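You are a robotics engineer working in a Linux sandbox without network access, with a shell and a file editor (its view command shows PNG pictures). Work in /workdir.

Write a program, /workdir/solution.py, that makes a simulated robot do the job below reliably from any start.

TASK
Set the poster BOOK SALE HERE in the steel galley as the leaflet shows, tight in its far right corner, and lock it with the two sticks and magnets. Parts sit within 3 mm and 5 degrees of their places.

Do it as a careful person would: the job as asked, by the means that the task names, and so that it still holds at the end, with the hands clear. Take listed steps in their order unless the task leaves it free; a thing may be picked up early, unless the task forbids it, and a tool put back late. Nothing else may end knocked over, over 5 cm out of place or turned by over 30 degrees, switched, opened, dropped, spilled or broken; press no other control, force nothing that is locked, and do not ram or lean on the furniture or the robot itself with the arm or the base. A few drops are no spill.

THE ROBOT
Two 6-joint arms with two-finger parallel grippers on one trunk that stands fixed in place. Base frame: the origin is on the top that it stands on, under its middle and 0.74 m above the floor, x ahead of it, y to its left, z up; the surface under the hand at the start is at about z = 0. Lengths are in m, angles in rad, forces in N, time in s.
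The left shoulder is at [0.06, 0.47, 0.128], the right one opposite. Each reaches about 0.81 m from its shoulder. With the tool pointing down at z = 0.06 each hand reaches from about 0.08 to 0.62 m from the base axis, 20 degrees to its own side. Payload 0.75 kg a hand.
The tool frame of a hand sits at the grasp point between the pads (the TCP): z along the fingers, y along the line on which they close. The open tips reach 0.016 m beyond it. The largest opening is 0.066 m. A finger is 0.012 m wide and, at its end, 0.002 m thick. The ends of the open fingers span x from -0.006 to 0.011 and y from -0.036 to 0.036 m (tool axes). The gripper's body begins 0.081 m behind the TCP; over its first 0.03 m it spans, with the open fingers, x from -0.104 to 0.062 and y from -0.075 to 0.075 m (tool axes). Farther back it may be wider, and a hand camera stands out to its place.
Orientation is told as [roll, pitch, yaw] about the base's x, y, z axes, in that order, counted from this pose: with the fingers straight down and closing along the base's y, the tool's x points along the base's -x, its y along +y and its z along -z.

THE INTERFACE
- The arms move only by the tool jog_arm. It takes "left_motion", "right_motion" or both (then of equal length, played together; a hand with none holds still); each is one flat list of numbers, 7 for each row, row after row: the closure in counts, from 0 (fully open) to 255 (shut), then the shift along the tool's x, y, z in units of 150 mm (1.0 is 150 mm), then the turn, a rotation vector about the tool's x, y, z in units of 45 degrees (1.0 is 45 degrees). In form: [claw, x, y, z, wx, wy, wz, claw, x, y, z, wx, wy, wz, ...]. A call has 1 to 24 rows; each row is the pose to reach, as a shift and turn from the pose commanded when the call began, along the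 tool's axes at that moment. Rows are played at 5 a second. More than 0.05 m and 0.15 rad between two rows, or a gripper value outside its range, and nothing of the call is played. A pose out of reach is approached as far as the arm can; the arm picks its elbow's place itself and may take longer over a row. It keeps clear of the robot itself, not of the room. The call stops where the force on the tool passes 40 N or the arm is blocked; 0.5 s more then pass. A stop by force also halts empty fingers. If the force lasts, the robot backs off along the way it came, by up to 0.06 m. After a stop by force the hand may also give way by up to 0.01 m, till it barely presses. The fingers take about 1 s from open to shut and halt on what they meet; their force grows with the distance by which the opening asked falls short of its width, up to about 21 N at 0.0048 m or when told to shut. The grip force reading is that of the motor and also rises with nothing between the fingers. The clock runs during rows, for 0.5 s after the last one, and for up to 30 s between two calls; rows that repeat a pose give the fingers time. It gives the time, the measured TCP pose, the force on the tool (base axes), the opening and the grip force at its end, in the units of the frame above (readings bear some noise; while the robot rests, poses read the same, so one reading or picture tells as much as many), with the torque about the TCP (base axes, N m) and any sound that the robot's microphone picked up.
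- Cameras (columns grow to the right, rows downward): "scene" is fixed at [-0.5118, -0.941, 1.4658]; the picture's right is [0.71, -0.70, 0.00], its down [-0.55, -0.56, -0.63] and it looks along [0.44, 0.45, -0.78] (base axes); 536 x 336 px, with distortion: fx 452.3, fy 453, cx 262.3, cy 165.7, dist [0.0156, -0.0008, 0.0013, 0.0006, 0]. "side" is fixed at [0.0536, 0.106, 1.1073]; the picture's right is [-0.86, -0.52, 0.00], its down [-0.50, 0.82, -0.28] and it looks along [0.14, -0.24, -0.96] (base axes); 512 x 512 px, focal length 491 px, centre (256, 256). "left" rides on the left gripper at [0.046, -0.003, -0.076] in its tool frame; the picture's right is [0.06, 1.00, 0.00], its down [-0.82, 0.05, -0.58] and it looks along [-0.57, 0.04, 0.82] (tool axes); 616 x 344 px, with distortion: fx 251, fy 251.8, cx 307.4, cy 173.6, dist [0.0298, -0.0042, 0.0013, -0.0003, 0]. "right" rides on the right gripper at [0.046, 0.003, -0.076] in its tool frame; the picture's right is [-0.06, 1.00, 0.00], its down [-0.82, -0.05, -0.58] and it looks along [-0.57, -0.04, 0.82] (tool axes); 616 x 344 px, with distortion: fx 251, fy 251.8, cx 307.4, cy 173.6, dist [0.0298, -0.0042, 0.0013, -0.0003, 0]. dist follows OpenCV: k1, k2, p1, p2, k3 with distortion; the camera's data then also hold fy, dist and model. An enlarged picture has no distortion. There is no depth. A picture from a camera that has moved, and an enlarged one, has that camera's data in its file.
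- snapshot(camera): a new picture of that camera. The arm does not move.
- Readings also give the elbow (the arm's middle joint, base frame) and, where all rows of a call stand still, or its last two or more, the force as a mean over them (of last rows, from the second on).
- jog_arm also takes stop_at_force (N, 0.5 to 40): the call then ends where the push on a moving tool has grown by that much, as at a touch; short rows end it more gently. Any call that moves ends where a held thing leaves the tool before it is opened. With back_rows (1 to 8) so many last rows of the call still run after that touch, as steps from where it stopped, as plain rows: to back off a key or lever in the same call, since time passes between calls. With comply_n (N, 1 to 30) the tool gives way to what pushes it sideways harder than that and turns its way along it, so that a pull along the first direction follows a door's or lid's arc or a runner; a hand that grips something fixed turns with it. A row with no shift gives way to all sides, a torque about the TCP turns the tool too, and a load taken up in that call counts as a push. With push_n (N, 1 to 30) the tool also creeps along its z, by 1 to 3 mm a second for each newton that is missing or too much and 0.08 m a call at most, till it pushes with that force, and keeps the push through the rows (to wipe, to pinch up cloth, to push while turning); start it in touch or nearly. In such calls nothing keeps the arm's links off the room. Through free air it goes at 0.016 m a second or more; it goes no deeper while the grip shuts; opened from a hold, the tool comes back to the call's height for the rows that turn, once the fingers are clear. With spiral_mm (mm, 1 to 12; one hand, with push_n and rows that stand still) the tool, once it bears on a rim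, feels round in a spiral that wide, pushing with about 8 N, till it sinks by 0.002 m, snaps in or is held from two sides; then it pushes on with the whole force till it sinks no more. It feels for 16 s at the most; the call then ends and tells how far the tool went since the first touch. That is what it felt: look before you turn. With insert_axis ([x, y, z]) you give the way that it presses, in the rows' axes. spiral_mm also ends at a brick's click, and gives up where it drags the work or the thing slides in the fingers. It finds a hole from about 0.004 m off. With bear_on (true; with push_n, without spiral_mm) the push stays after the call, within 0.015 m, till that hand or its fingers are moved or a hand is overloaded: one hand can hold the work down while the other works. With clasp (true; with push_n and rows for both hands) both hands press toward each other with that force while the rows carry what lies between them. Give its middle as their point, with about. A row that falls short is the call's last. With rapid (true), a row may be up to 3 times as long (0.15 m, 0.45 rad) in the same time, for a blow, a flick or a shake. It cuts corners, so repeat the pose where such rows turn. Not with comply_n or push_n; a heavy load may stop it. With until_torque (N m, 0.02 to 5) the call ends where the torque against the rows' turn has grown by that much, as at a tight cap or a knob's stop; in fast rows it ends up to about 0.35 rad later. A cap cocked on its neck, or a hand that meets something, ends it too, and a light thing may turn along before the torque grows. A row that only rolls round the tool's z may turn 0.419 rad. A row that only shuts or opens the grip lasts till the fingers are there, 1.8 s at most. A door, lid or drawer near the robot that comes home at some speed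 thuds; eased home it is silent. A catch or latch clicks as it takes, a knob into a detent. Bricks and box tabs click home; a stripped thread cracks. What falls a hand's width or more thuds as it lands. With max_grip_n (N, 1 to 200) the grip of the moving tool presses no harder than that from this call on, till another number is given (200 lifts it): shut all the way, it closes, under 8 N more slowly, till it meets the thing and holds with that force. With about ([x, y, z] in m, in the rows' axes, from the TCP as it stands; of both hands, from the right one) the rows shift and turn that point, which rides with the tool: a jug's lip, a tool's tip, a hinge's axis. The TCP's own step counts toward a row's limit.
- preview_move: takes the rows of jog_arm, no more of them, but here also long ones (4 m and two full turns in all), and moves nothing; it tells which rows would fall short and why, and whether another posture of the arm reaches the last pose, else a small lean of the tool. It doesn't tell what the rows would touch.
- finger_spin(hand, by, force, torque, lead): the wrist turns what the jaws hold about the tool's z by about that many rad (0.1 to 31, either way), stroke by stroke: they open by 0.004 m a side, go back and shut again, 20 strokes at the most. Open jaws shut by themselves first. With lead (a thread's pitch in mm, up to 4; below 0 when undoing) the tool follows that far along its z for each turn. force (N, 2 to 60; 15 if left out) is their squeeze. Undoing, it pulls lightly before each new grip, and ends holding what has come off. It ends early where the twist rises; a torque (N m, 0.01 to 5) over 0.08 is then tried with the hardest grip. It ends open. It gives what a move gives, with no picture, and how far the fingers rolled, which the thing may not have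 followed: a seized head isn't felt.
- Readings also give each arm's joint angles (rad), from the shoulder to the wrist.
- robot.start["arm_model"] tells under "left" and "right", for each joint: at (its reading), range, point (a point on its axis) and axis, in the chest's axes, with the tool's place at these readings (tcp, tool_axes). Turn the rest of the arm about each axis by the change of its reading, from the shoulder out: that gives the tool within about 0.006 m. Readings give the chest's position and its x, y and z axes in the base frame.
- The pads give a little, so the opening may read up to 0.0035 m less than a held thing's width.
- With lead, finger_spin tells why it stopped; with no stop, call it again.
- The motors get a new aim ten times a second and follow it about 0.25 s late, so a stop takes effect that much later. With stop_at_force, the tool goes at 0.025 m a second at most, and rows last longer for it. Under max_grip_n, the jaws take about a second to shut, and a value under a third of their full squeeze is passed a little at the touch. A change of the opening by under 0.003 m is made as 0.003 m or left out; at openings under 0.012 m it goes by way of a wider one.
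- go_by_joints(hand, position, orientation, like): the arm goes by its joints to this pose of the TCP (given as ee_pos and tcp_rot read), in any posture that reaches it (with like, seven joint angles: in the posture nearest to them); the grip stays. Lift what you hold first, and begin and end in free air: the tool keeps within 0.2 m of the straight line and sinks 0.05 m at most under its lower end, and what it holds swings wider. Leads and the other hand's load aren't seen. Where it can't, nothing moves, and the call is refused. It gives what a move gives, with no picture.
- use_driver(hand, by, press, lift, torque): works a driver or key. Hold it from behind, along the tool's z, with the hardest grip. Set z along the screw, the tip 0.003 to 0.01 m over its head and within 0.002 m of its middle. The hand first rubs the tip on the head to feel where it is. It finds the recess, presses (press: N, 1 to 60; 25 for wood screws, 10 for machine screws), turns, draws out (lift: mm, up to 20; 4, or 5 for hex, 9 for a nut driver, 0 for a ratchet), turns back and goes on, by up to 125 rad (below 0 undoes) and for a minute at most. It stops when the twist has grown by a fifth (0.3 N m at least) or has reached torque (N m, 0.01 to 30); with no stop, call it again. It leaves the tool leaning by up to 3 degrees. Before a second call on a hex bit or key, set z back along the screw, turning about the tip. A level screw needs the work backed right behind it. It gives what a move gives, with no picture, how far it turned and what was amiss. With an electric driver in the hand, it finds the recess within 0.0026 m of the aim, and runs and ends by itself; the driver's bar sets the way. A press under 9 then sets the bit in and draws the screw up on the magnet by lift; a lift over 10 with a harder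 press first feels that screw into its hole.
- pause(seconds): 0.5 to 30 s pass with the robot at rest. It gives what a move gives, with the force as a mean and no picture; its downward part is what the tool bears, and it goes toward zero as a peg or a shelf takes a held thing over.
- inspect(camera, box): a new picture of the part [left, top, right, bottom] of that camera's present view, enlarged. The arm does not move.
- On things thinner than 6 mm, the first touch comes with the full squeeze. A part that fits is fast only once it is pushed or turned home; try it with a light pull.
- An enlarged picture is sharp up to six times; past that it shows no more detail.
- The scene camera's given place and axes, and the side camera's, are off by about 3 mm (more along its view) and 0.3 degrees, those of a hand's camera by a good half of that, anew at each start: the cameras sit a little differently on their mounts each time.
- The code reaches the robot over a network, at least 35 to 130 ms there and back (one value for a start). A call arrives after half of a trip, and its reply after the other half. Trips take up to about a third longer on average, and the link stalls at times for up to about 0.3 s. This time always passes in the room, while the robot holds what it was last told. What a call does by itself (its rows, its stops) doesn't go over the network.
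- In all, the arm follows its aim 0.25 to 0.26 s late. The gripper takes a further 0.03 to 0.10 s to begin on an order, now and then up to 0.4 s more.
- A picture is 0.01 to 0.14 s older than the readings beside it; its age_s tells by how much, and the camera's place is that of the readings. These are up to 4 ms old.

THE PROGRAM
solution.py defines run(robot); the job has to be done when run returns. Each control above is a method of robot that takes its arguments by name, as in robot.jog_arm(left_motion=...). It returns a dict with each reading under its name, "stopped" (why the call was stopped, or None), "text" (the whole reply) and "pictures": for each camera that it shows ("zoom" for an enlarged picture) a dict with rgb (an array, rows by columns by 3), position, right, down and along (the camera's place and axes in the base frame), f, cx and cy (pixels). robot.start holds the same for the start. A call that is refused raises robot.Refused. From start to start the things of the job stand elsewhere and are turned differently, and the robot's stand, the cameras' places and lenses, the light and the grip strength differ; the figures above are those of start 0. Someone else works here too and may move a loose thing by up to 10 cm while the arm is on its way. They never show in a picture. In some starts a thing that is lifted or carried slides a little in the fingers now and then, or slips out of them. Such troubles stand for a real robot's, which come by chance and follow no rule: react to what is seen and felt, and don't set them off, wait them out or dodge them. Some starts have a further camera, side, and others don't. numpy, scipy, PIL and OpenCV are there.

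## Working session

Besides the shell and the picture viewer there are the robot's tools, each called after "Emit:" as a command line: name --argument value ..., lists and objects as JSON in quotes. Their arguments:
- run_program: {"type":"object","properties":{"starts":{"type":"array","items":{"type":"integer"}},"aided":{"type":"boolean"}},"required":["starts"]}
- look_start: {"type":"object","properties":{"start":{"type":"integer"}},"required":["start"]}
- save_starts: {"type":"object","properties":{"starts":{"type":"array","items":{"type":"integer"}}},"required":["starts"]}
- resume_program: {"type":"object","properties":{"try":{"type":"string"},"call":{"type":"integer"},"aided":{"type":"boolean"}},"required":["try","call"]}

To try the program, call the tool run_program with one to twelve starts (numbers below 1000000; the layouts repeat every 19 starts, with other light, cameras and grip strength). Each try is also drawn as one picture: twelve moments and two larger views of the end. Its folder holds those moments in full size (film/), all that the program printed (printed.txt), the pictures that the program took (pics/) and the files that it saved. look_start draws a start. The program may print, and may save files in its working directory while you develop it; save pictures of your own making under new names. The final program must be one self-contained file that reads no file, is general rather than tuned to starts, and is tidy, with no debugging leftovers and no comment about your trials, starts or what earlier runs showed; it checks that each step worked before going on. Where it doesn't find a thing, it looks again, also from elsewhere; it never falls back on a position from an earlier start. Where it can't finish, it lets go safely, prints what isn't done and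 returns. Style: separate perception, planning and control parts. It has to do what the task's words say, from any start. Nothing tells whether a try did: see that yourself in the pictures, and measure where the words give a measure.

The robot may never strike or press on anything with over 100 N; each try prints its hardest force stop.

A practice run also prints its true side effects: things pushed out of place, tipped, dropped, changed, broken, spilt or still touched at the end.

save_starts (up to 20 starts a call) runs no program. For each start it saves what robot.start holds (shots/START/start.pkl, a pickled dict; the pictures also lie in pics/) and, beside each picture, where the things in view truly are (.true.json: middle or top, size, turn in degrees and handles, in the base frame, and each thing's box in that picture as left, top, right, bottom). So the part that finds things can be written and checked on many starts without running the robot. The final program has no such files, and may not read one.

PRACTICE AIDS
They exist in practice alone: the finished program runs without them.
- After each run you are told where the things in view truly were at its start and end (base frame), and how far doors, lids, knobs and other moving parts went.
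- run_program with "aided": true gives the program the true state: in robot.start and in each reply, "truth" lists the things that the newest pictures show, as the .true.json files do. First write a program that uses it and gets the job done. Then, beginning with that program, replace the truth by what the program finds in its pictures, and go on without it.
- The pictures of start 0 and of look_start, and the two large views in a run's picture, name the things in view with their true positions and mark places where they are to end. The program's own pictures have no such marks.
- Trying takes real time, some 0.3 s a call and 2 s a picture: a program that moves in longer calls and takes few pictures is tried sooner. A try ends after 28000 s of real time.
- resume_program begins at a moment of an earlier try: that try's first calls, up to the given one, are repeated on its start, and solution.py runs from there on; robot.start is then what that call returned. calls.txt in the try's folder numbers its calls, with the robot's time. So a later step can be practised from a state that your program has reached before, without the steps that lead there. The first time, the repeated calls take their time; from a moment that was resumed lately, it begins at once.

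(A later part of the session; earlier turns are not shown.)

```bash
cd /workdir; cat src/4_vision.py
```

```text
# ======================================================================================
# Perception: one picture
# ======================================================================================

def camera_pose(picture):
    axes = np.array([picture["right"], picture["down"], picture["along"]]).T
    return frame(orthonormal(axes), picture["position"])


def classify(rgb):
    """Which pixels have the colour of which material."""
    r, g, b = np.moveaxis((rgb + 3) / (rgb + 3).sum(-1, keepdims=True), -1, 0)
    grey = (np.abs(g - (r + b) / 2) < 0.035) & (r - b < 0.07) & (b - r < 0.09)
    green = (g - r > 0.05) & (g - b > 0.015)
    return {STEEL: grey & ~green, BOARD: green, INK: grey,
            WOOD: (r - b > 0.085) & (r - g < 0.15) & (b > 0.16),
            RED: (r - g > 0.2) & (g - b < 0.035),
            BROWN: (g < 0.326) & (r - g > 0.07) & (r - g < 0.3) & (g - b > 0.025),
            BLUE: b - r > 0.18,
            YELLOW: (b < 0.175) & (r - g < 0.14) & (g - b > 0.18)}


def colour_gains(pictures):
    """The gains of red, green and blue that give the green board its own colour in a camera's pictures."""
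    rgb = np.vstack([cv2.resize(picture["rgb"].astype(np.float32), None, fx=0.25, fy=0.25,
                                interpolation=cv2.INTER_AREA).reshape(-1, 3) for picture in pictures]) + 3
    shares = rgb / rgb.sum(1, keepdims=True)
    green = (norm(shares - CHROMA[BOARD], axis=1) < 0.08) & (shares[:, 1] > 0.365) & (rgb[:, 1] > 50)
    return CHROMA[BOARD] / np.median(shares[green], 0) if green.mean() > 0.02 else np.ones(3)


class View:
    """A hand camera's picture, its pose T, and the part of it that the fingers leave free."""

    def __init__(self, picture, model, gap):
        self.rgb = cv2.GaussianBlur(picture["rgb"] * np.float32(model.gains), (0, 0), 0.7)
        self.focal = np.array([picture["f"], picture.get("fy", picture["f"])])
        self.centre = np.array([picture["cx"], picture["cy"]]) - 0.5
        self.distortion = np.array(picture.get("dist", np.zeros(5)), float)
        self.size = np.array(self.rgb.shape[1::-1])
        self.T = model.mount
        self.free = np.ones(self.rgb.shape[:2], np.uint8)
        for rings in on_both_fingers(FINGER_RINGS, gap):
            for i in range(len(rings) - 1):
                hull = self.outline(rings[i:i + 2].reshape(-1, 3))
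                cv2.fillConvexPoly(self.free, hull, 0)
                cv2.polylines(self.free, [hull], True, 0, 6 if i == 0 else 16)

    @property
    def eye(self):
        return self.T[:3, 3]

    def project(self, points):
        local = (np.asarray(points) - self.eye) @ self.T[:3, :3]
        depth = np.maximum(local[..., 2], 1e-3)
        x, y = np.clip(local[..., 0] / depth, -2.5, 2.5), np.clip(local[..., 1] / depth, -2.5, 2.5)
        k1, k2, p1, p2 = self.distortion[:4]
        r2 = x * x + y * y
        k = 1 + r2 * (k1 + r2 * k2)
        return np.stack([x * k + 2 * p1 * x * y + p2 * (r2 + 2 * x * x),
                         y * k + 2 * p2 * x * y + p1 * (r2 + 2 * y * y)], -1) * self.focal + self.centre

    def on_level(self, pixels, z):
        """Where the rays through these pixels meet the height z."""
        K = np.array([[self.focal[0], 0, self.centre[0]], [0, self.focal[1], self.centre[1]], [0, 0, 1]])
        xy = cv2.undistortPoints(np.asarray(pixels, float).reshape(-1, 1, 2), K, self.distortion).reshape(-1, 2)
        rays = np.c_[xy, np.ones(len(xy))] @ self.T[:3, :3].T
        return self.eye + rays * (z - self.eye[2]) / np.minimum(rays[:, 2:], -1e-3)

    def sample(self, pixels):
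        pixels = pixels.astype(np.float32)
        return cv2.remap(self.rgb, pixels[..., 0], pixels[..., 1], cv2.INTER_LINEAR)

    def sees(self, pixels, margin=3):
        inside = ((pixels >= margin) & (pixels < self.size - 1 - margin)).all(-1)
        index = np.where(inside[..., None], pixels + 0.5, 0).astype(int)
        return inside & (self.free[index[..., 1], index[..., 0]] > 0)

    def pixels_per_mm(self, point):
        return self.focal[0] * MM / norm(point - self.eye)

    def outline(self, points):
        return cv2.convexHull(self.project(points).round().astype(np.int32))

    def silhouette(self, bodies):
        mask = np.zeros_like(self.free)
        for body in bodies:
            for corners in body.corners().reshape(-1, 8, 3):
                if ((corners - self.eye) @ self.T[:3, 2]).min() > 0.02:
                    cv2.fillConvexPoly(mask, self.outline(corners), 1)
        return mask

    def share_seen(self, body, others=()):
        """How much of the body's upper half lies in the picture, hidden neither by the fingers nor by others."""
        points = apply(body.T, body.shape.edges[::5, 0])
        points = points[points[:, 2] > points[:, 2].min() + 0.4 * np.ptp(points[:, 2])]
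        seen = self.sees(self.project(points))
        reach = 1 - 3 * MM / norm(points - self.eye, axis=1)
        return np.mean(seen & (cast_rays(self.eye, points, others)[0] > reach)) if seen.any() else 0.0

    def sharpness(self, point):
        """Pixels per mm on a level surface, in its most foreshortened direction."""
        return self.pixels_per_mm(point) * max(unit(self.eye - point)[2], 0.05)

    def colour_share(self, body, others):
        """How much of what should show of the body has the colour that it should."""
        points = apply(body.T, body.shape.core)
        pixels = self.project(points)
        far, material, _ = cast_rays(self.eye, points, [body])
        seen = self.sees(pixels) & (far < cast_rays(self.eye, points, others)[0]) & (material != STEEL)
        colours = classify(self.sample(pixels[None])[0])
        return sum((colours[each] & seen & (material == each)).sum() for each in colours) / max(seen.sum(), 1)

    def from_above(self, z, cell, region=(-0.04, 0.64, -0.68, 0.68)):
        """The picture laid out on the height z: points, their colours, and which of them are seen."""
        x, y = np.meshgrid(np.arange(*region[:2], cell), np.arange(*region[2:], cell), indexing="ij")
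        points = np.stack([x, y, np.full_like(x, z)], -1)
        pixels, rays = self.project(points), unit(points - self.eye)
        seen = self.sees(pixels, 1) & (rays @ self.T[:3, 2] > 0.2) & (rays[..., 2] < -0.5)
        return points, self.sample(pixels), seen


def cast_rays(eye, points, bodies):
    """The first box on each ray: how far it is (1 at the point), its material, and the z of its face's normal."""
    rays = (points - eye).astype(np.float32)
    far, material, up = np.full(len(rays), 9.0), np.full(len(rays), TABLE), np.ones(len(rays))
    for body in bodies:
        R = body.T[:3, :3]
        origin, local = (eye - body.centre) @ R, (rays @ R.astype(np.float32)).T
        inverse = 1 / np.where(np.abs(local) < 1e-9, 1e-9, local)
        for (low, high), colour in body.shape.faces:
            a, b = (low - origin)[:, None] * inverse, (high - origin)[:, None] * inverse
            entries = np.minimum(a, b)
            entry = entries.max(0)
            hit = np.flatnonzero((entry < np.maximum(a, b).min(0)) & (entry < far) & (entry > 0))
            axis = entries[:, hit].argmax(0)
            far[hit], material[hit] = entry[hit], colour
            up[hit] = -np.sign(inverse[axis, hit]) * R[2, axis]
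        for rise in np.array([3, 2, 1, 0.1]) * MM if body.shape.letter else ():
            entry = (body.shape.boxes[0, 1, 2] + rise - origin[2]) * inverse[2]
            hit = (entry < far) & (entry > 0) & body.shape.inked(origin[:2, None] + entry * local[:2])
            far[hit], material[hit] = entry[hit], INK
    return far, material, up


def clearance(part, others):
    """How far the part could sink till it met something; below zero if it lies too deep."""
    points = apply(part.T, part.shape.core)
    far = cast_rays(part.centre + 4 * EZ, points, others)[0]
    return min(4 * (far.min() - 1), points[:, 2].min()) - SKIN


def expected_edges(view, bodies, others):
    """The bodies' edge samples that should show, with the material and facing inside and outside of each."""
    columns = []
    for i, body in enumerate(bodies):
        edges = body.shape.edges @ body.T[:3, :3].T
        edges[:, 0] += body.centre
        facing = np.einsum("nij,nj->ni", edges[:, 2:], unit(view.eye - edges[:, 0]))
        rim = (facing[:, 0] > 0) != (facing[:, 1] > 0)
        k = np.where(body.shape.is_ink, rim, facing.max(1) > 0.03) & view.sees(view.project(edges[:, 0]))
        columns.append((np.full(k.sum(), i), edges[k], rim[k], body.shape.is_ink[k]))
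    owner, edges, rim, ink = (np.concatenate(column) for column in zip(*columns))
    points = edges[:, 0]
    outward = unit(np.cross(points - view.eye, edges[:, 1]))
    outward *= np.where((outward * (edges[:, 2] + edges[:, 3])).sum(1) < 0, -1, 1)[:, None]
    distance = norm(points - view.eye, axis=1)
    step = np.clip(1.8 * distance / view.focal[0], 0.5 * MM, 1.5 * MM)
    beside = np.vstack([points - step[:, None] * outward, points + step[:, None] * outward])
    far, material, up = (a.reshape(2, -1) for a in cast_rays(view.eye, beside, [*bodies, *others]))
    depth = (far - 1) * distance
    own = np.array([body.shape.material for body in bodies])[owner]
    flush = (material[0] == material[1]) & (np.abs(up[0] - up[1]) < 0.5) & (np.abs(depth[0] - depth[1]) < 5 * MM)
    k = (depth.max(0) > -2 * step - MM) & (material[0] == np.where(ink, INK, own))
    k &= np.where((material == INK).any(0), (material == WOOD).any(0), True)
    k &= ~(flush & (rim | (up[0] > 0.5)))
    points, pixels = points[k], view.project(points[k])
    along = unit(view.project(points + 1e-4 * edges[k, 1]) - pixels)
    across = np.c_[-along[:, 1], along[:, 0]]
    across *= np.sign((across * (view.project(points + 1e-4 * outward[k]) - pixels)).sum(1))[:, None]
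    lengthwise = np.array([body.T[:3, 0] for body in bodies])[owner[k]]
    return SimpleNamespace(owner=owner[k], points=points, pixels=pixels, along=along, across=across,
                           material=material[:, k], up=up[:, k], is_end=np.abs((lengthwise * edges[k, 1]).sum(1)) < 0.5)


def match_edges(view, edges, reach):
    """For each expected edge, the four likeliest steps of colour across it: their distances and weights."""
    steps = np.arange(-int(reach) - 3, int(reach) + 4)
    line = edges.pixels[:, None] + steps[None, :, None] * edges.across[:, None]
    rgb = np.mean([view.sample(line + side * edges.along[:, None]) for side in (-1.3, 0, 1.3)], 0) + 4
    seen = view.sees(line, 1)
    light = rgb.sum(2)
    chroma = rgb / light[..., None]
    inner, outer = CHROMA[edges.material]
    change = chroma[:, 4:] - chroma[:, :-4]
    toward = (change * unit(outer - inner)[:, None]).sum(2)
    by_colour = np.clip(toward / (0.35 * norm(outer - inner, axis=1)[:, None] + 0.004), 0, 1)
    by_colour *= toward > 0.6 * norm(change, axis=2)

    # Where both sides have much the same colour, the brightness tells: tops are brighter than sides, and ink is dark.
    same, ink, up = edges.material[0] == edges.material[1], edges.material == INK, edges.up
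    plain = same | np.isin(edges.material, (WOOD, TABLE)).all(0)
    sign = np.where(np.abs(up[0] - up[1]) > 0.5, np.sign(up[1] - up[0]), -1 * (same & (up[0] > 0.5)))
    sign = np.where(ink.any(0), 1.0 * ink[0] - ink[1], sign * (same | ~plain) * (edges.material[0] != RED))[:, None]
    brighter = (light[:, 4:] - light[:, :-4]) / (light[:, 4:] + light[:, :-4])
    brighter = np.where(sign == 0, np.abs(brighter), sign * brighter)
    stray = np.maximum(norm(chroma[:, 4:] - outer[:, None], axis=2) * ~ink[1, :, None],
                       norm(chroma[:, :-4] - inner[:, None], axis=2) * ~ink[0, :, None])
    allowed = 0.05 + 0.35 * norm(np.where(ink[0, :, None], outer, inner) - 1 / 3, axis=1)[:, None]
    by_light = np.clip(brighter / np.where(plain, 0.06, 0.15)[:, None], 0, 1) * np.clip(2 - 1.3 * stray / allowed, 0, 1)
    by_light *= (plain | np.isin(edges.material, (WOOD, INK, BROWN)).all(0))[:, None]
    by_colour *= ~(plain | ink.any(0))[:, None]

    fitting = np.maximum(by_light, by_colour) * (seen[:, :-4] & seen[:, 4:])
    slope = norm(rgb[:, 3:-1] - rgb[:, 1:-3], axis=2)
    before, here, after = slope[:, :-2], slope[:, 1:-1], slope[:, 2:]
    weight = ((here >= before) & (here > after)) * fitting[:, 1:-1] * here / (here + 10)
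    fraction = np.clip(0.5 * (before - after) / np.minimum(before - 2 * here + after, -1e-6), -1, 1)
    best = np.argsort(-weight, axis=1)[:, :4]
    return (np.take_along_axis(steps[3:-3] + fraction, best, 1), np.take_along_axis(weight, best, 1),
            np.where(plain, 0.5, 1.0))


def fit(view, bodies, others, reaches, prior=None, means=None):
    """Moves the camera and the bodies onto the picture's edges, searching so many pixels far in turn.

    prior is the joint covariance of the camera's and the bodies' poses about their means; without
    it the camera stays. Gives the joint covariance after the fit, and for each body how many edge
    samples show, what share of them was found, and how many of those lie at its ends.
    """
    things = [view, *bodies]
    means = means or [thing.T for thing in things]
    if prior is None:
        prior = block_diag(1e-14 * np.eye(6), *[body.cov for body in bodies])
    information = stiffness = np.linalg.inv(prior)
    count = found = ends = np.zeros(len(bodies))
    for reach in reaches:
        edges = expected_edges(view, bodies, others)
        if len(edges.owner) == 0:
            break
        distances, weights, trust = match_edges(view, edges, reach)
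        slope = np.stack([((view.project(edges.points + 1e-5 * axis) - edges.pixels) * edges.across).sum(1) / 1e-5
                          for axis in np.eye(3)], 1)
        J = np.zeros((len(slope), len(prior)))
        J[:, :6] = -np.c_[slope, np.cross(edges.points - view.eye, slope)]
        for i, body in enumerate(bodies):
            k = edges.owner == i
            J[k, 6 * i + 6:6 * i + 12] = np.c_[slope[k], np.cross(edges.points[k] - body.centre, slope[k])]
        pull = stiffness @ np.concatenate([offset(thing.T, mean) for thing, mean in zip(things, means)])
        change = np.zeros(len(prior))
        for width in np.geomspace(max(reach / 2, 0.8), max(reach / 8, 0.6), 6):
            likely = weights * np.exp(-0.5 * ((distances - (J @ change)[:, None]) / width) ** 2)
            total = likely.sum(1)
            weight = trust * total / (total + 0.1) / (1 + 0.25 * width ** 2)
            information = stiffness + (J.T * weight) @ J
            aim = (likely * distances).sum(1) / np.maximum(total, 1e-9)
            change = np.linalg.solve(information, J.T @ (weight * aim) - pull)
        for thing, part in zip(things, change.reshape(-1, 6)):
            thing.T = moved(thing.T, part)
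        hit = (np.minimum(2 * weights, 1) * np.exp(-0.5 * (distances - (J @ change)[:, None]) ** 2)).max(1)
        count, found, ends = (np.bincount(edges.owner, trust * w, len(bodies)) for w in (1, hit, hit * edges.is_end))
< truncated lines 264-265 >
...6, len(cov), 6)],
                           count=count, score=found / np.maximum(count, 1e-9), ends=ends)


def measure_mount(views):
    """The shift of the camera in the tool frame that puts the open fingers' outlines where they show."""
    back = np.arange(2, 28, 2.0)[:, None]
    outer, inner = np.array([0.196, 0.458, -1]), np.array([-0.344, 0.092, -1])
    points = np.vstack([[7.36, 5.27, 16] + back * outer, [-1.68, 0, 16] + back * inner]) * MM
    directions = np.repeat([outer, inner], len(back), 0)
    is_outer = np.tile(np.arange(len(points)) < len(back), 2)
    steps, shifts = np.arange(-14, 14.1, 0.25), []
    for view, gap in views:
        at = np.vstack(on_both_fingers(points, gap))
        pixels = view.project(at)
        along = unit(view.project(np.vstack(on_both_fingers(points + 1e-4 * directions, gap))) - pixels)
        across = np.c_[-along[:, 1], along[:, 0]]
        across *= np.where(is_outer, -np.sign(across[:, 1]), -np.sign(across[:, 0] * at[:, 1]))[:, None]
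        light = view.sample(pixels[:, None] + steps[None, :, None] * across[:, None]).sum(2)
        rise = np.maximum(light[:, 4:] - light[:, :-4], 0)
        contrast = rise / (light[:, 4:] + light[:, :-4] + 30)
        near = rise ** 2 * (np.abs(np.arange(rise.shape[1]) - contrast.argmax(1)[:, None]) <= 8)
        distance = near @ steps[2:-2] / np.maximum(near.sum(1), 1e-9)
        J = np.stack([((view.project(at - 1e-5 * axis) - pixels) * across).sum(1) / 1e-5 for axis in np.eye(3)], 1)
        weight = clear = 1.0 * (contrast.max(1) > 0.1)
        for _ in range(10):
            shift = np.linalg.solve((J.T * weight) @ J + 1e4 * np.eye(3), J.T @ (weight * distance))
            weight = clear / (1 + ((distance - J @ shift) / 0.5) ** 2)
        shifts.append(shift)
    return np.median(shifts, 0)


def find_galley(views):
    """The rough pose of the grey tray on the green board, and how well it fits there."""
    cell, evidence = 4 * MM, 0.0
    for view in views:
        points, rgb, seen = view.from_above(FLOOR_Z + 4 * MM, cell)
        colours = classify(rgb)
        evidence = evidence + seen * (1.0 * colours[STEEL] - colours[BOARD])
    evidence = np.clip(evidence, -1, 1).astype(np.float32)
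    grid = np.stack(np.meshgrid(*[np.arange(-42, 43) * cell] * 2, indexing="ij"), -1)
    half = np.array([DEPTH + WALL, WIDTH + 2 * WALL]) * MM / 2
    best = (-np.inf, None)
    for yaw in np.arange(-21, 22, 3) * DEG:
        outside = (np.abs(grid @ expm(yaw * EZ)[:2, :2]) - half).max(-1)
        pattern = np.where(outside < 0, 1.0, -2.0 * (outside < 24 * MM)).astype(np.float32)
        match = cv2.GaussianBlur(cv2.filter2D(evidence, -1, pattern, borderType=cv2.BORDER_CONSTANT), (0, 0), 1)
        i, j = np.unravel_index(match.argmax(), match.shape)
        if match[i, j] > best[0]:
            corner = frame(p=[half[0] - WALL * MM, WALL * MM - half[1], 0])
            best = (match[i, j], planar([*points[i, j, :2], FLOOR_Z], yaw) @ corner)
    return best[1], best[0] / np.abs(pattern).sum()


class LetterReader:
    """Reads a block's letter by correlation with every letter at every turn."""

    CELL, HALF, TURNS = 1.5, 17, 36

    def __init__(self):
        face = [np.array([(-14.5, -20.5), (14.5, -20.5), (14.5, 20.5), (-14.5, 20.5)])]
        self.turns = np.arange(self.TURNS) * 2 * np.pi / self.TURNS
        self.faces = np.array([self._paint(face, turn).ravel() for turn in self.turns])
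        letters = -np.array([[cv2.GaussianBlur(self._paint(glyph_rings(letter), turn), (0, 0), 0.7).ravel()
                              for letter in GLYPHS] for turn in self.turns])
        faces = self.faces[:, None]
        letters -= (letters * faces).sum(2, keepdims=True) / faces.sum(2, keepdims=True)
        self.letters = letters * faces / np.sqrt((letters ** 2 * faces).sum(2, keepdims=True))

    def _paint(self, rings, turn):
        return paint([ring @ expm(turn * EZ)[:2, :2].T for ring in rings], self.CELL, self.HALF)

    def read(self, view, block, slack):
        """(correlation, letter, pose), best first, for a block whose face lies within slack cells of this one's."""
        ticks = np.arange(-self.HALF - slack, self.HALF + slack + 1) * self.CELL * MM
        x, y = np.meshgrid(ticks, ticks)
        pixels = view.project(apply(block, np.stack([x, y, np.full_like(x, 10 * MM)], -1)))
        seen = view.sees(pixels, 1)
        if seen.sum() < 100:
            return []
        woodiness = view.sample(pixels) @ WOODINESS
        woodiness = np.where(seen, woodiness - woodiness[seen].mean(), 0)
        side = 2 * self.HALF + 1
        windows = np.lib.stride_tricks.sliding_window_view(woodiness, (side, side)).reshape(-1, side * side)
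        area = self.faces.sum(1)
        energy = windows ** 2 @ self.faces.T - (windows @ self.faces.T) ** 2 / area + 40 * area
        match = (windows @ self.letters.reshape(-1, side * side).T).reshape(len(windows), self.TURNS, -1)
        match /= np.sqrt(energy)[..., None]
        readings = []
        for i, letter in enumerate(GLYPHS):
            best = match[..., i].max(0).argmax()
            for turn in (best, (best + self.TURNS // 2) % self.TURNS):
                window = match[:, turn, i].argmax()
                row, column = np.array(divmod(window, 2 * slack + 1)) - slack
                pose = block @ planar(np.array([column, row, 0]) * self.CELL * MM, self.turns[turn])
                readings.append((match[window, turn, i], letter, pose))
        return sorted(readings, key=lambda reading: -reading[0])

    def correlation(self, view, block):
        return max((match for match, letter, pose in self.read(view, block.T, 0)
                    if letter == block.kind and pose[:3, 0] @ block.T[:3, 0] > 0.99), default=0.0)


READER = LetterReader()


def fit_alone(view, body, others, within=4):
    """Fits one body, searching so many mm far, and notes its score; tells how much was found of its ends."""
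    scale = view.pixels_per_mm(body.centre)
    result = fit(view, [body], others, (3 + within * scale, 2 + within * scale / 2, 3))
    body.cov, body.score = result.covs[0], result.score[0]
    return result.ends[0]


def find_blocks(view, known, others):
    """The blocks with their letter up that are not among the known bodies."""
    points, rgb, seen = view.from_above(27 * MM, 2 * MM)
    colours, woodiness = classify(rgb), rgb @ WOODINESS
    dark = woodiness < 0.7 * cv2.morphologyEx(woodiness, cv2.MORPH_CLOSE, np.ones((5, 5), np.uint8))
    ink, wood = ((mask & seen).astype(np.uint8)
                 for mask in (colours[INK] | (colours[WOOD] & dark), colours[WOOD] & ~dark))
    ink &= 1 - cv2.morphologyEx(ink, cv2.MORPH_OPEN, np.ones((9, 9), np.uint8))
    disc = cv2.getStructuringElement(cv2.MORPH_ELLIPSE, (19, 19)).astype(np.float32)
    ink, wood = (cv2.filter2D(mask.astype(np.float32), -1, disc / disc.sum()) for mask in (ink, wood))
    blocky = np.minimum(ink, 1.5 * wood) + 0.3 * np.minimum(ink + wood, 1) * (ink > 0.1)
    blocky = cv2.GaussianBlur(blocky, (0, 0), 2)
    peaks = (blocky == cv2.dilate(blocky, np.ones((11, 11)))) & (blocky > 0.33) & seen
    found = []
    for point in points[peaks][np.argsort(-blocky[peaks])]:
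        if any(body.shape.letter and norm((body.centre - point)[:2]) < 0.022 for body in known + found):
            continue
        block = identify_block(view, point - 10 * MM * EZ, known + others + found)
        if block:
            found.append(block)
    return found


def identify_block(view, point, others):
    readings = READER.read(view, frame(p=point), 7)
    if not readings or readings[0][0] < 0.35:
        return None
    if readings[0][0] < 0.72:
        face = apply(readings[0][2], 10 * MM * EZ)
        for azimuth in np.arange(6) * np.pi / 3:
            R = expm(0.35 * np.array([np.cos(azimuth), np.sin(azimuth), 0]))
            readings += READER.read(view, frame(R, face - 10 * MM * R[:, 2]), 3)[:4]
        readings.sort(key=lambda reading: -reading[0])
    best, merit = None, 1.25
    for match, letter, pose in readings[:4]:
        if match < max(0.5, readings[0][0] - 0.12):
            break
        block = Body(letter, pose, spread(8, 10, 12, 8))
        fit_alone(view, block, others)
        match = READER.correlation(view, block)
        whole = view.share_seen(block, others) > 0.8 and view.colour_share(block, others) > 0.5
        if whole and min(match, block.score) > 0.55 and match + block.score > merit:
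            best, merit = block, match + block.score
    return best


def slide_to_ends(view, body, others, within):
    """Slides a bar along itself to where its colour is; tells whether it had to."""
    half, up = body.shape.size[0] / 2, np.abs(body.T[2, :3]).argmax()
    top = body.centre + body.T[:3, up] * np.sign(body.T[2, up]) * body.shape.size[up] / 2
    run = np.arange(-half - within, half + within, MM)
    points = top + run[:, None] * body.T[:3, 0]
    pixels = view.project(points)
    seen = view.sees(pixels, 1) & (cast_rays(view.eye, points, others)[0] > 0.98)
    seen &= (np.abs(run) < half) | (cast_rays(view.eye, points, [body])[0] > 8)
    weight = np.minimum(norm(np.gradient(pixels, axis=0), axis=1), 2)
    evidence = seen * weight * (2.0 * classify(view.sample(pixels[None])[0])[body.shape.material] - 1)
    covered = np.convolve(evidence, np.ones(round(2 * half / MM)), "valid")
    shifts = (np.arange(len(covered)) - len(covered) // 2) * MM
    best = (covered - 50 * np.abs(shifts)).argmax()
    if covered[best] < covered[len(covered) // 2] + 6:
        return False
    along = np.r_[body.T[:3, 0], 0, 0, 0]
    body.T, body.cov = shifted(body.T, shifts[best] * along[:3]), body.cov + np.outer(along, along) * (4 * MM) ** 2
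    return True


def find_coloured(view, known, others):
    """The strips, sticks and magnets that are not among the known bodies."""
    colours, found = classify(view.rgb), []
    unexplained = view.free & (1 - cv2.dilate(view.silhouette(known), np.ones((7, 7), np.uint8)))
    for kind in ("side stick", "foot stick", "strip", "magnet"):
        coloured = colours[SHAPES[kind].material] & (view.free > 0)
        mask = cv2.morphologyEx(coloured & unexplained, cv2.MORPH_OPEN, np.ones((3, 3), np.uint8))
        for points in patches(view, mask, kind):
            body = identify_patch(view, kind, points, coloured, known + others + found)
            if body and not any(other.kind == kind and overlap(other, body) for other in found):
                found.append(body)
    return found


def find_tumbled(view, letter, known, board):
    """Blocks, sought where edges show on what should be bare ground; one that shows no letter is taken for this."""
    columns, rows = np.meshgrid(np.arange(1, view.size[0], 3), np.arange(1, view.size[1], 3))
    ground = view.on_level(np.c_[columns.ravel(), rows.ravel()], 0)
    _, material, up = cast_rays(view.eye, ground, known)
    label = np.where(np.isin(material, (TABLE, BOARD, STEEL)) & (up > 0.5), material + 1, 0)
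    near_board = (np.abs(apply(inv(board.T), ground)) < BOARD_SHAPE.size / 2 + 10 * MM)[:, :2].all(1)
    near_robot = (norm(ground[:, None, :2] - COLUMNS[:, :2], axis=2) < COLUMNS[:, 2] + 8 * MM).any(1)
    label[(norm(ground - view.eye, axis=1) > 0.33) | near_robot | (near_board & (material == TABLE))] = 0
    label = cv2.resize(label.reshape(rows.shape).astype(np.uint8), tuple(view.size), interpolation=cv2.INTER_NEAREST)
    label, square = label * view.free, np.ones((9, 9), np.uint8)
    bare = (cv2.erode(label, square) == cv2.dilate(label, square)) & (label > 0)
    slope = norm(np.gradient(view.rgb, axis=(0, 1)), axis=(0, 3)) / (norm(view.rgb, axis=2) + 40)
    edges = cv2.morphologyEx(((slope > 0.035) & bare).astype(np.uint8), cv2.MORPH_CLOSE, np.ones((13, 13), np.uint8))
    mask = np.zeros_like(edges)
    for contour in cv2.findContours(edges, cv2.RETR_EXTERNAL, cv2.CHAIN_APPROX_SIMPLE)[0]:
        cv2.fillConvexPoly(mask, cv2.convexHull(contour), 1)
    blocks = [identify_block(view, points.mean(0), known) or identify_patch(view, letter, points, mask > 0, known)
              for points in patches(view, mask, letter)]
    return [block for block in blocks if block and view.sharpness(block.centre) > 0.7]


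def patches(view, mask, kind):
    """The mask's patches that are about as large as such a part, each as points at its height."""
    count, labels = cv2.connectedComponents(mask)
    for label in range(1, count):
        pixels = np.argwhere(labels == label)[:, ::-1]
        if len(pixels) >= 60:
            points = view.on_level(pixels[::1 + len(pixels) // 400], 17 * MM)
            scale = view.pixels_per_mm(points.mean(0))
            if scale > 0.45 and 0.3 < len(pixels) * (MM / scale) ** 2 / np.prod(SHAPES[kind].size[:2]) < 8:
                yield points


def overlap(a, b):
    return (np.abs(apply(inv(a.T), b.centre)) < a.shape.size / 2 + [0, 4 * MM, 15 * MM]).all()


def identify_patch(view, kind, points, mask, others):
    """The part of that kind, lying any way, that best explains a patch; a block only with its letter not up."""
    shape, middle = SHAPES[kind], points.mean(0)
    direction = np.linalg.svd(points[:, :2] - middle[:2], full_matrices=False)[2][0]
    if shape.is_bar:
        ups, turns = [EZ, EY], [0]
    elif shape.letter:
        ups, turns = shape.ups[shape.ups[:, 2] < 0.9], np.arange(12) * np.pi / 6
    else:
        ups, turns = shape.ups, np.arange(6) * np.pi / 6
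    ticks = np.linspace(-0.6, 0.6, 45) * shape.size.max()
    grid = middle + np.array([(x, y, 0) for x in ticks for y in ticks if np.hypot(x, y) < ticks[-1]])
    grid = grid[view.sees(view.project(grid))]
    columns, rows = view.project(grid).round().astype(int).T
    marked = mask[rows, columns]

    def drawn(body):
        return ~np.isin(cast_rays(view.eye, grid, [body])[1], (TABLE, STEEL))

    def agreement(body):
        return (drawn(body) & marked).sum() / max((drawn(body) | marked).sum(), 1)

    guesses = []
    for up, turn in itertools.product(ups, turns):
        R = expm((np.arctan2(direction[1], direction[0]) + turn) * EZ) @ turn_toward(up, EZ)
        body = Body(kind, frame(R, middle), spread(8, 6, 6, 10))
        if shape.is_bar:
            slide_to_ends(view, body, others, 50 * MM)
        elif drawn(body).any():
            body.T = shifted(body.T, middle - grid[drawn(body)].mean(0))
        guesses.append(body)
    best, merit = None, 1.1
    for body in sorted(guesses, key=agreement, reverse=True)[:24 if shape.letter else 10]:
        fit_alone(view, body, others, 5)
        total = body.score + agreement(body) + 0.05 * (not body.is_tumbled)
        total -= np.clip(abs(clearance(body, others)) / (40 * MM) - 0.1, 0, 0.2) * (not shape.is_bar)
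        if shape.letter:
            total += view.colour_share(body, others) - 1
        if body.score > 0.45 and total > merit and view.share_seen(body, others) > (0.45 if shape.is_bar else 0.8):
            best, merit = body, total
    return best
```

```bash
cd /workdir; cat src/5_scene.py
```

```text
# ======================================================================================
# Perception: the scene, from many pictures
# ======================================================================================

@dataclass
class Shot:
    """A hand camera's picture, with the joint readings and the finger gap that go with it."""
    picture: dict
    model: ArmModel
    q: np.ndarray
    gap: float

    def view(self):
        view = View(self.picture, self.model, self.gap)
        view.T = self.model.true_pose(self.q) @ self.model.mount
        return view


class Scene:
    """What is known of the galley, the board, the leaflet and the loose parts."""

    def __init__(self):
        self.galley = self.board = None
        self.leaflet = []
        self.parts = []
        self.lost = []  # parts that have left their places and have not been found again
        self.wanted = None  # the kind of part that is being searched for

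    def set_galley(self, T):
        self.galley = Body("galley", T, shape=GALLEY)
        self.board = Body("board", T @ BOARD_FROM_GALLEY, shape=BOARD_SHAPE)

    def chocks(self):
        return Body("chocks", self.galley.T, shape=CHOCKS)

    def fixtures(self):
        return [self.galley, self.chocks(), self.board]

    def obstacles(self, *but):
        fixed = [self.galley, self.chocks(), *self.leaflet] if self.galley else []
        return fixed + [part for part in self.parts if part not in but]

    def level(self, points, margin=0.0):
        """The height of the ground under points; the board and the galley count margin wider."""
        on_board = (np.abs(apply(inv(self.board.T), points)[..., :2]) < BOARD_SHAPE.size[:2] / 2 + margin).all(-1)
        return np.where(self.in_galley(points, margin), FLOOR_Z, np.where(on_board, BOARD_Z, 0.0))

    def in_galley(self, points, margin=0.0):
        local = apply(inv(self.galley.T), points)[..., :2] - np.array([-DEPTH, WIDTH]) * MM / 2
        return (np.abs(local) < np.array([DEPTH, WIDTH]) * MM / 2 + margin).all(-1)

    def around(self, *but):
        return [part for part in self.parts if part not in but] + self.fixtures()

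    def clashes(self, part, others):
        """Whether the part would have to reach into another one or into the galley's wall."""
        points = apply(part.T, part.shape.core)
        return any(other.distance(points) < -1.5 * MM for other in others
                   if other is self.galley or (other in self.parts and norm(other.centre - part.centre) < 0.15))

    def laid_flat(self, part):
        """The part's pose set square on the ground, if it nearly is so and all on one level; else None."""
        T = part.squared()
        corners = apply(T, part.shape.corners)
        levels = np.r_[self.level(corners, 2 * MM), self.level(corners, -2 * MM)]
        if self.in_galley(part.centre, -3 * MM) and self.in_galley(corners, 3 * MM).all():
            levels = np.array([FLOOR_Z])
        elif part.shape.is_bar and not self.level(corners, -2 * MM).any():
            levels = np.zeros(1)
        sink = corners[:, 2].min() - levels[0]
        doubt = np.sqrt(np.diag(part.cov))
        lift = np.abs((part.corners() - corners)[:, 2]).max()
        if np.ptp(levels) == 0 and abs(sink) < 2.5 * MM + 2 * doubt[2] and lift < 2.5 * MM + doubt[2]:
            return shifted(T, -sink * EZ)
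        return None

    def expectation(self, part):
        """Where a part is expected in a new picture: mean and covariance."""
        flat = self.laid_flat(part)
        if flat is None:
            return part.T, part.cov + spread(1, 1, 1, 1)
        keep, drift = np.array([1, 1, 0, 0, 0, 1]), 0.15 if self.in_galley(part.centre) else 1
        return flat, part.cov * np.outer(keep, keep) + spread(drift, 0.2, 0.4, drift)

    def disturb(self, points):
        """Notes that the hand has worked at these points, so that the parts about them may have shifted."""
        for part in self.parts:
            distance = norm(part.corners()[:, None] - points, axis=2).min()
            shift = 1.5 if distance < 0.04 else 0.5 * (distance < 0.2)
            part.cov = part.cov + spread(shift, 0, 0, shift)

    def doubt_everything(self):
        for part in self.parts:
            part.cov = part.cov + spread(2, 0, 0, 2)

    def observe(self, view, hints=()):
        """Fits the camera and the parts in its view; drops parts that are gone and adds new ones."""
        shares = {part: view.share_seen(part, self.around(part)) for part in self.parts
                  if view.pixels_per_mm(part.centre) > 0.6}
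        shares = {part: share for part, share in shares.items() if share > 0.2}
        for part in self._track(view, shares):
            sharpness = view.sharpness(part.centre)
            if sharpness > min(0.6, 0.9 * part.sharpest) and shares[part] > 0.5:
                self._check(view, part, shares[part])
                part.sharpest = max(part.sharpest, sharpness)
        self.discover(view, hints)
        for part in self.parts:
            if part.shape.is_bar and part.T[2, 2] < -0.5:
                part.T = part.T @ frame(expm(np.pi * EX))  # a bar is the same either way up

    def _track(self, view, shares):
        """Fits the camera and the parts together; a part follows the picture as far as that can be trusted."""
        near, fitted = list(shares), []
        expected = [self.expectation(part) for part in near]
        biases = [self._bias(view, part) / shares[part] for part in near]
        for part, (mean, _) in zip(near, expected):
            part.T = mean
        galley, board = (Body(body.kind, body.T, shape=body.shape) for body in (self.galley, self.board))
        prior = block_diag(spread(2, 2, 0.3, 0.3), spread(0.01, 0.01, 0.01, 0.01), spread(1, 0.1, 0.01, 0.2),
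                           *[cov + bias for (_, cov), bias in zip(expected, biases)])
        rest = [part for part in self.parts if part not in near] + [self.chocks()]
        result = fit(view, [galley, board, *near], rest, (12, 8, 5, 3), prior)
        for i, (part, (mean, cov), bias) in enumerate(zip(near, expected, biases), 2):
            change, part.score = offset(part.T, mean), result.score[i]
            gain = cov @ np.linalg.inv(cov + bias) * np.clip(4 * part.score - 1.6, 0, 1)
            if part.score > 0.65 and change @ np.linalg.solve(cov + bias, change) > 16:
                part.cov = result.covs[i] + bias
            else:
                part.T, part.cov = moved(mean, gain @ change), cov - gain @ (cov + bias - result.covs[i]) @ gain.T
            if result.count[i] > 15:
                fitted.append(part)
        return fitted

    @staticmethod
    def _bias(view, part):
        """How far off one picture may put a part; a magnet's rounded fin misleads when it is seen from the side."""
        slant = unit(view.eye - part.centre) @ part.T[:3, 1] * (part.kind == "magnet" and not part.is_tumbled)
        return spread(1, 0.1, 0.1, 1) * 0.2 / view.sharpness(part.centre) ** 3 * (1 + (slant / 0.2) ** 4)

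    def _check(self, view, part, share):
        """Makes sure that a part in clear view is where, what and which way up it is thought to be."""
        others, flat = self.around(part), self.laid_flat(part) is not None
        slack = 0.15 * (flat and self.in_galley(part.centre))  # close neighbours blur a part's edges
        if part.score < 0.7 - slack or not flat:
            self._seek(view, part, others)
        legible = part.shape.letter and not part.is_tumbled
        if part.score < 0.5:
            likeness = READER.correlation(view, part) if legible else view.colour_share(part, others) - 0.15
            likeness *= bool(legible or part.shape.is_bar or slack)
            if part.score < 0.5 - slack and likeness < 0.6 - slack:
                self.lose(part)
        elif part.shape.letter and part.is_tumbled:
            if identify_block(view, part.centre, others):
                self.lose(part)
        elif legible:
            if share > 0.8 and view.sharpness(part.centre) > 0.9:
                self._proofread(view, part)
                if part.kind in ("S", "H") and not self.in_galley(part.centre):
                    self._weigh(view, part, part.T @ planar((0, 0, 0), np.pi), others)
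        elif part.shape.is_bar:
            kept, slid = (Body(part.kind, part.T, self.expectation(part)[1]) for _ in range(2))
            if slide_to_ends(view, slid, others, 60 * MM) and not self.clashes(slid, others):
                if fit_alone(view, slid, others, 1) > 1.5 * fit_alone(view, kept, others, 1) + 1.5:
                    part.adopt(slid)
            if part.belief < 2:
                self._weigh(view, part, self._rolled(part), others)

    def _seek(self, view, part, others):
        """Searches farther for the part's pose."""
        free = Body(part.kind, part.T, spread(6, 8, 10, 8))
        fit_alone(view, free, others, 5)
        starts = [free.T, part.T, self._rolled(part)] if part.shape.is_bar else [free.T]
        best = max((self.rested(view, Body(part.kind, T), others) for T in starts),
                   key=lambda way: self._merit(way, others))
        margin = 0.02 if self.laid_flat(part) is None else 0.2 if self.in_galley(part.centre) else 0.1
        if best.score > 0.55 and self._merit(best, others) > max(self._merit(part, others) + margin, 0.4):
            part.adopt(best)

    def _merit(self, part, others):
        """How likely a fitted pose is: lying flat is the rule, and neither hovering nor sharing room is possible."""
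        merit = part.score - 0.5 * self.clashes(part, others)
        if self.laid_flat(part) is not None:
            return merit + 0.1 + 0.05 * (not part.is_tumbled)
        misplaced = abs(clearance(part, others))
        if self.level(part.centre, 3 * MM) == 0:  # the board alone bears nothing that has its middle beside it
            misplaced = max(misplaced, clearance(part, [other for other in others if other is not self.board]))
        return merit - np.clip(misplaced / (20 * MM) - 0.1, 0, 0.3)

    def rested(self, view, part, others):
        """The part slid along its lines of sight onto the ground, flat or as it leans, whichever fits better."""
        levels = sorted({float(self.level(part.centre, margin)) for margin in (-12 * MM, 12 * MM)})
        ways = [Body(part.kind, self._projected(view, part, level), spread(4, 0.2, 0.4, 4)) for level in levels]
        ray = (part.centre - view.eye) / (view.eye[2] - part.centre[2])
        ways.append(Body(part.kind, shifted(part.T, clearance(part, others) * ray), spread(4, 1.5, 5, 4)))
        for way in ways:
            fit_alone(view, way, others, 3)
        return max(ways, key=lambda way: self._merit(way, others))

    @staticmethod
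    def _projected(view, part, level):
        """The pose flat on that level in which the part would look most as it does now."""
        T, rays = part.squared(), part.corners() - view.eye
        flat = apply(T, part.shape.corners)
        heights = flat[:, 2] - flat[:, 2].min() + level
        seen = view.eye + rays * ((heights - view.eye[2]) / rays[:, 2])[:, None]
        turn = np.angle(np.vdot(*((points - points.mean(0)) @ [1, 1j, 0] for points in (flat, seen))))
        return planar(seen.mean(0), turn) @ shifted(T, -flat.mean(0))

    @staticmethod
    def _proofread(view, block):
        match, letter, pose = READER.read(view, block.T, 0)[0]
        if match > max(0.7, READER.correlation(view, block) + 0.08):
            block.kind, block.shape, block.T = letter, SHAPES[letter], pose

    def _rolled(self, bar):
        """A lying bar stood up, or a standing one laid down."""
        T = max((bar.T @ frame(expm(roll * DEG * EX)) for roll in (90, -90)), key=lambda T: T[2, 2])
        corners = apply(T, bar.shape.corners)
        return shifted(T, (self.level(corners) - corners[:, 2]).max() * EZ)

    def _weigh(self, view, part, rival, others):
        """Gathers evidence between the part's pose and a rival one, and keeps the likelier."""
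        ways = [Body(part.kind, T, spread(2, 2, 2, 1)) for T in (part.T, rival)]
        for way in ways:
            way.T, way.cov = self.expectation(way)
            fit_alone(view, way, others, 3 * part.shape.is_bar)
        if not self.clashes(ways[1], others):
            part.belief += (ways[0].score - ways[1].score) * view.pixels_per_mm(part.centre) ** 2
        if part.belief < 0:
            part.adopt(ways[1])
            part.belief = -part.belief

    def lose(self, part):
        if part in self.parts:
            self.parts.remove(part)
        self.lost.append(part)

    def discover(self, view, hints):
        """Adds the parts that show at the hinted poses, where lost parts were, or anywhere else."""
        for hint in [*hints, *self.lost]:
            if view.sharpness(hint.centre) > 0.6 and view.share_seen(hint, self.around()) > 0.5:
                self._admit(view, self.rested(view, hint, self.around()), 0.8)
        found = find_blocks(view, self.parts, self.fixtures())
        for part in found + find_coloured(view, self.parts + found + [self.chocks()], [self.galley, self.board]):
            ways = (part, self.rested(view, part, self.around()))
            part = max(ways, key=lambda way: self._merit(way, self.around()))
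            self._admit(view, part, 0.75 if self.in_galley(part.centre) else 0.45)
        letter = next((kind for kind in [part.kind for part in self.lost] + [self.wanted] if kind in GLYPHS), None)
        for block in find_tumbled(view, letter, self.around(), self.board) if letter else ():
            self._admit(view, self.rested(view, block, self.around()), 0.75)

    def _admit(self, view, part, least):
        printed = any((np.abs(apply(inv(sheet.T), part.centre) - sheet.shape.boxes[0].mean(0))
                       < sheet.shape.size / 2 + [0, 0, 0.1]).all() for sheet in self.leaflet)
        if printed or self.clashes(part, self.around()) or self._merit(part, self.around()) < least:
            return
        part.sharpest = view.sharpness(part.centre)
        self.parts.append(part)
        alike = [other for other in self.lost if other.kind == part.kind]
        if alike:
            self.lost.remove(min(alike, key=lambda other: norm(other.centre - part.centre)))

    def measure_load(self, view, tool, load):
        """Fits the held part, whose pose is told in the tool frame, and hides it from later fits."""
        axes, others, best = block_diag(tool[:3, :3], tool[:3, :3]), self.around(), None
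        for shift, turn in ((0, 0), (0, 12), (0, -12), (8, 0), (-8, 0), (0, 25), (0, -25), (0, 40), (0, -40)):
            slip = frame(expm(turn * DEG * EY), FINGERTIP + shift * MM * EX) @ frame(p=-FINGERTIP)
            doubt = np.r_[np.array([4, 0.7, 2]) * MM, np.array([1, 5 if best else 1.5, 1]) * DEG]
            body = Body(load.kind, tool @ slip @ load.T, axes @ np.diag(doubt ** 2) @ axes.T)
            if body.shape.is_bar:
                slide_to_ends(view, body, others, 20 * MM)
            fit_alone(view, body, others, 3)
            if best is None or body.score > max(best.score + 0.15, 0.65):
                best = body
            if best.score > 0.72:
                break
        load.score = best.score
        if best.score > 0.55:
            load.T = inv(tool) @ best.T
        view.free &= 1 - cv2.dilate(view.silhouette([Body(load.kind, tool @ load.T)]), np.ones((9, 9), np.uint8))

    def find_leaflet(self, views):
        """Notes the stretch of the board's far side behind which paper stands."""
        slope = self.board.T @ frame(expm(LEAFLET_LEAN * EY), (BOARD_SHAPE.size[0] / 2 + LEAFLET_GAP, 0, -BOARD_Z))
        run = np.arange(-0.47, 0.47, 0.01)
        points = apply(slope, [[(0, y, z) for z in (0.02, 0.03, 0.04, 0.05)] for y in run])
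        votes = np.zeros(len(run))
        for view in views:
            pixels = view.project(points)
            r, _, b = np.moveaxis(view.sample(pixels), -1, 0)
            seen = view.sees(pixels) & (np.abs(points[..., 1] - view.eye[1]) < 0.5 * view.eye[2])
            votes += (seen * np.where(r - b < 0.2 * r, 1, -1)).sum(1)
        paper = run[np.convolve(np.sign(votes), np.ones(7), "same") > 2]
        if len(paper):
            box = np.array([(0, paper[0] - 0.03, 0), (0.25, paper[-1] + 0.03, 0.31)]) / MM
            self.leaflet = [Body("leaflet", slope, shape=Shape(TABLE, [box]))]


class Calibration:
    """Kalman filter over the errors of both arms' joint readings and the poses of the galley and the board."""

    PLANAR = np.eye(6)[:, [0, 1, 5]]

    def __init__(self, scene, models):
        self.scene, self.models = scene, models
        joints = np.r_[np.array([1, 1, 1, 2.5, 2.5, 2.5]) * DEG, np.full(6, 0.004)]
        self.cov = np.diag(np.r_[joints, joints, 0.03, 0.03, 0.1, 0.015, 0.015, 0.05] ** 2)
        self.cov[24:, 24:] += np.kron([[0, 1], [1, 1]], self.cov[24:27, 24:27])

    def add(self, shot, reaches, correction=np.eye(4), shifts=((0, 0),)):
        """Learns from a picture, if enough of its edges are found; gives how many are, and how many should be.

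        The fit starts from the picture's pose so corrected, and from that pose shifted where it fails.
        """
        scene, model, q, view = self.scene, shot.model, shot.q, shot.view()
        first, means = 12 * self.models.index(model), [view.T, scene.galley.T, scene.board.T]
        J = model.jacobian(model.true_angles(q), view.eye)
        H = np.zeros((18, 30))
        H[:6, first:first + 12] = np.c_[J, J * (q - model.zero)]
        H[6:, 24:] = block_diag(self.PLANAR, self.PLANAR)
        prior = H @ self.cov @ H.T + block_diag(spread(1, 1, 0.15, 0.15), *[spread(0.02, 0.02, 0.01, 0.01)] * 2)
        best = None
        for x, y in shifts:
            bodies = [Body(body.kind, body.T, shape=body.shape) for body in (scene.galley, scene.board)]
            view.T = shifted(correction @ means[0], (x * MM, y * MM, 0))
            result = fit(view, bodies, [scene.chocks(), *scene.parts], reaches, prior, means)
            result.share = result.count @ result.score / max(result.count.sum(), 40)
            result.change = np.concatenate([offset(thing.T, mean) for thing, mean in zip([view, *bodies], means)])
            best = result if best is None or result.share > best.share else best
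            if best.share > 0.72:
                break
        if best.share > 0.58:
            gain = self.cov @ H.T @ np.linalg.inv(prior)
            change = gain @ best.change
            self.cov = self.cov - gain @ (prior - best.cov) @ gain.T
            for i, each in enumerate(self.models):
                each.errors = each.errors + change[12 * i:12 * i + 12]
            scene.galley.T = moved(scene.galley.T, self.PLANAR @ change[24:27])
            scene.board.T = moved(scene.board.T, self.PLANAR @ change[27:])
        return best.count @ best.score, best.count.sum()


def calibrate(scene, surveys):
    """Learns the arms' errors and the galley's pose from each arm's shots; tells whether the result fits them."""
    models = [shots[0].model for shots in surveys]
    shifts = sorted(itertools.product((0, 16, -16), repeat=2), key=norm)
    for first in (0, 2, 3, 6):
        for model in models:
            model.errors = np.zeros(12)
        calibration, scene.galley = Calibration(scene, models), None
        for shots in surveys:
            for shot in shots[first:] + shots[:first]:
                if shot.model.errors.any():
                    calibration.add(shot, (16, 10, 6, 3, 3), shifts=shifts[:5])
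                    continue
                galley, quality = find_galley([shot.view()])
                if quality > 0.3:
                    if scene.galley is None:
                        scene.set_galley(galley)
                    calibration.add(shot, (24, 16, 10, 6, 3, 3), scene.galley.T @ inv(galley), shifts)
        if all(model.errors.any() for model in models):
            calibration = Calibration(scene, models)
            edges = [np.sum([calibration.add(shot, (6, 4, 3)) for shot in shots], 0) for shots in surveys]
            if all(found > 0.7 * expected for found, expected in edges):
                return True
    return False
```

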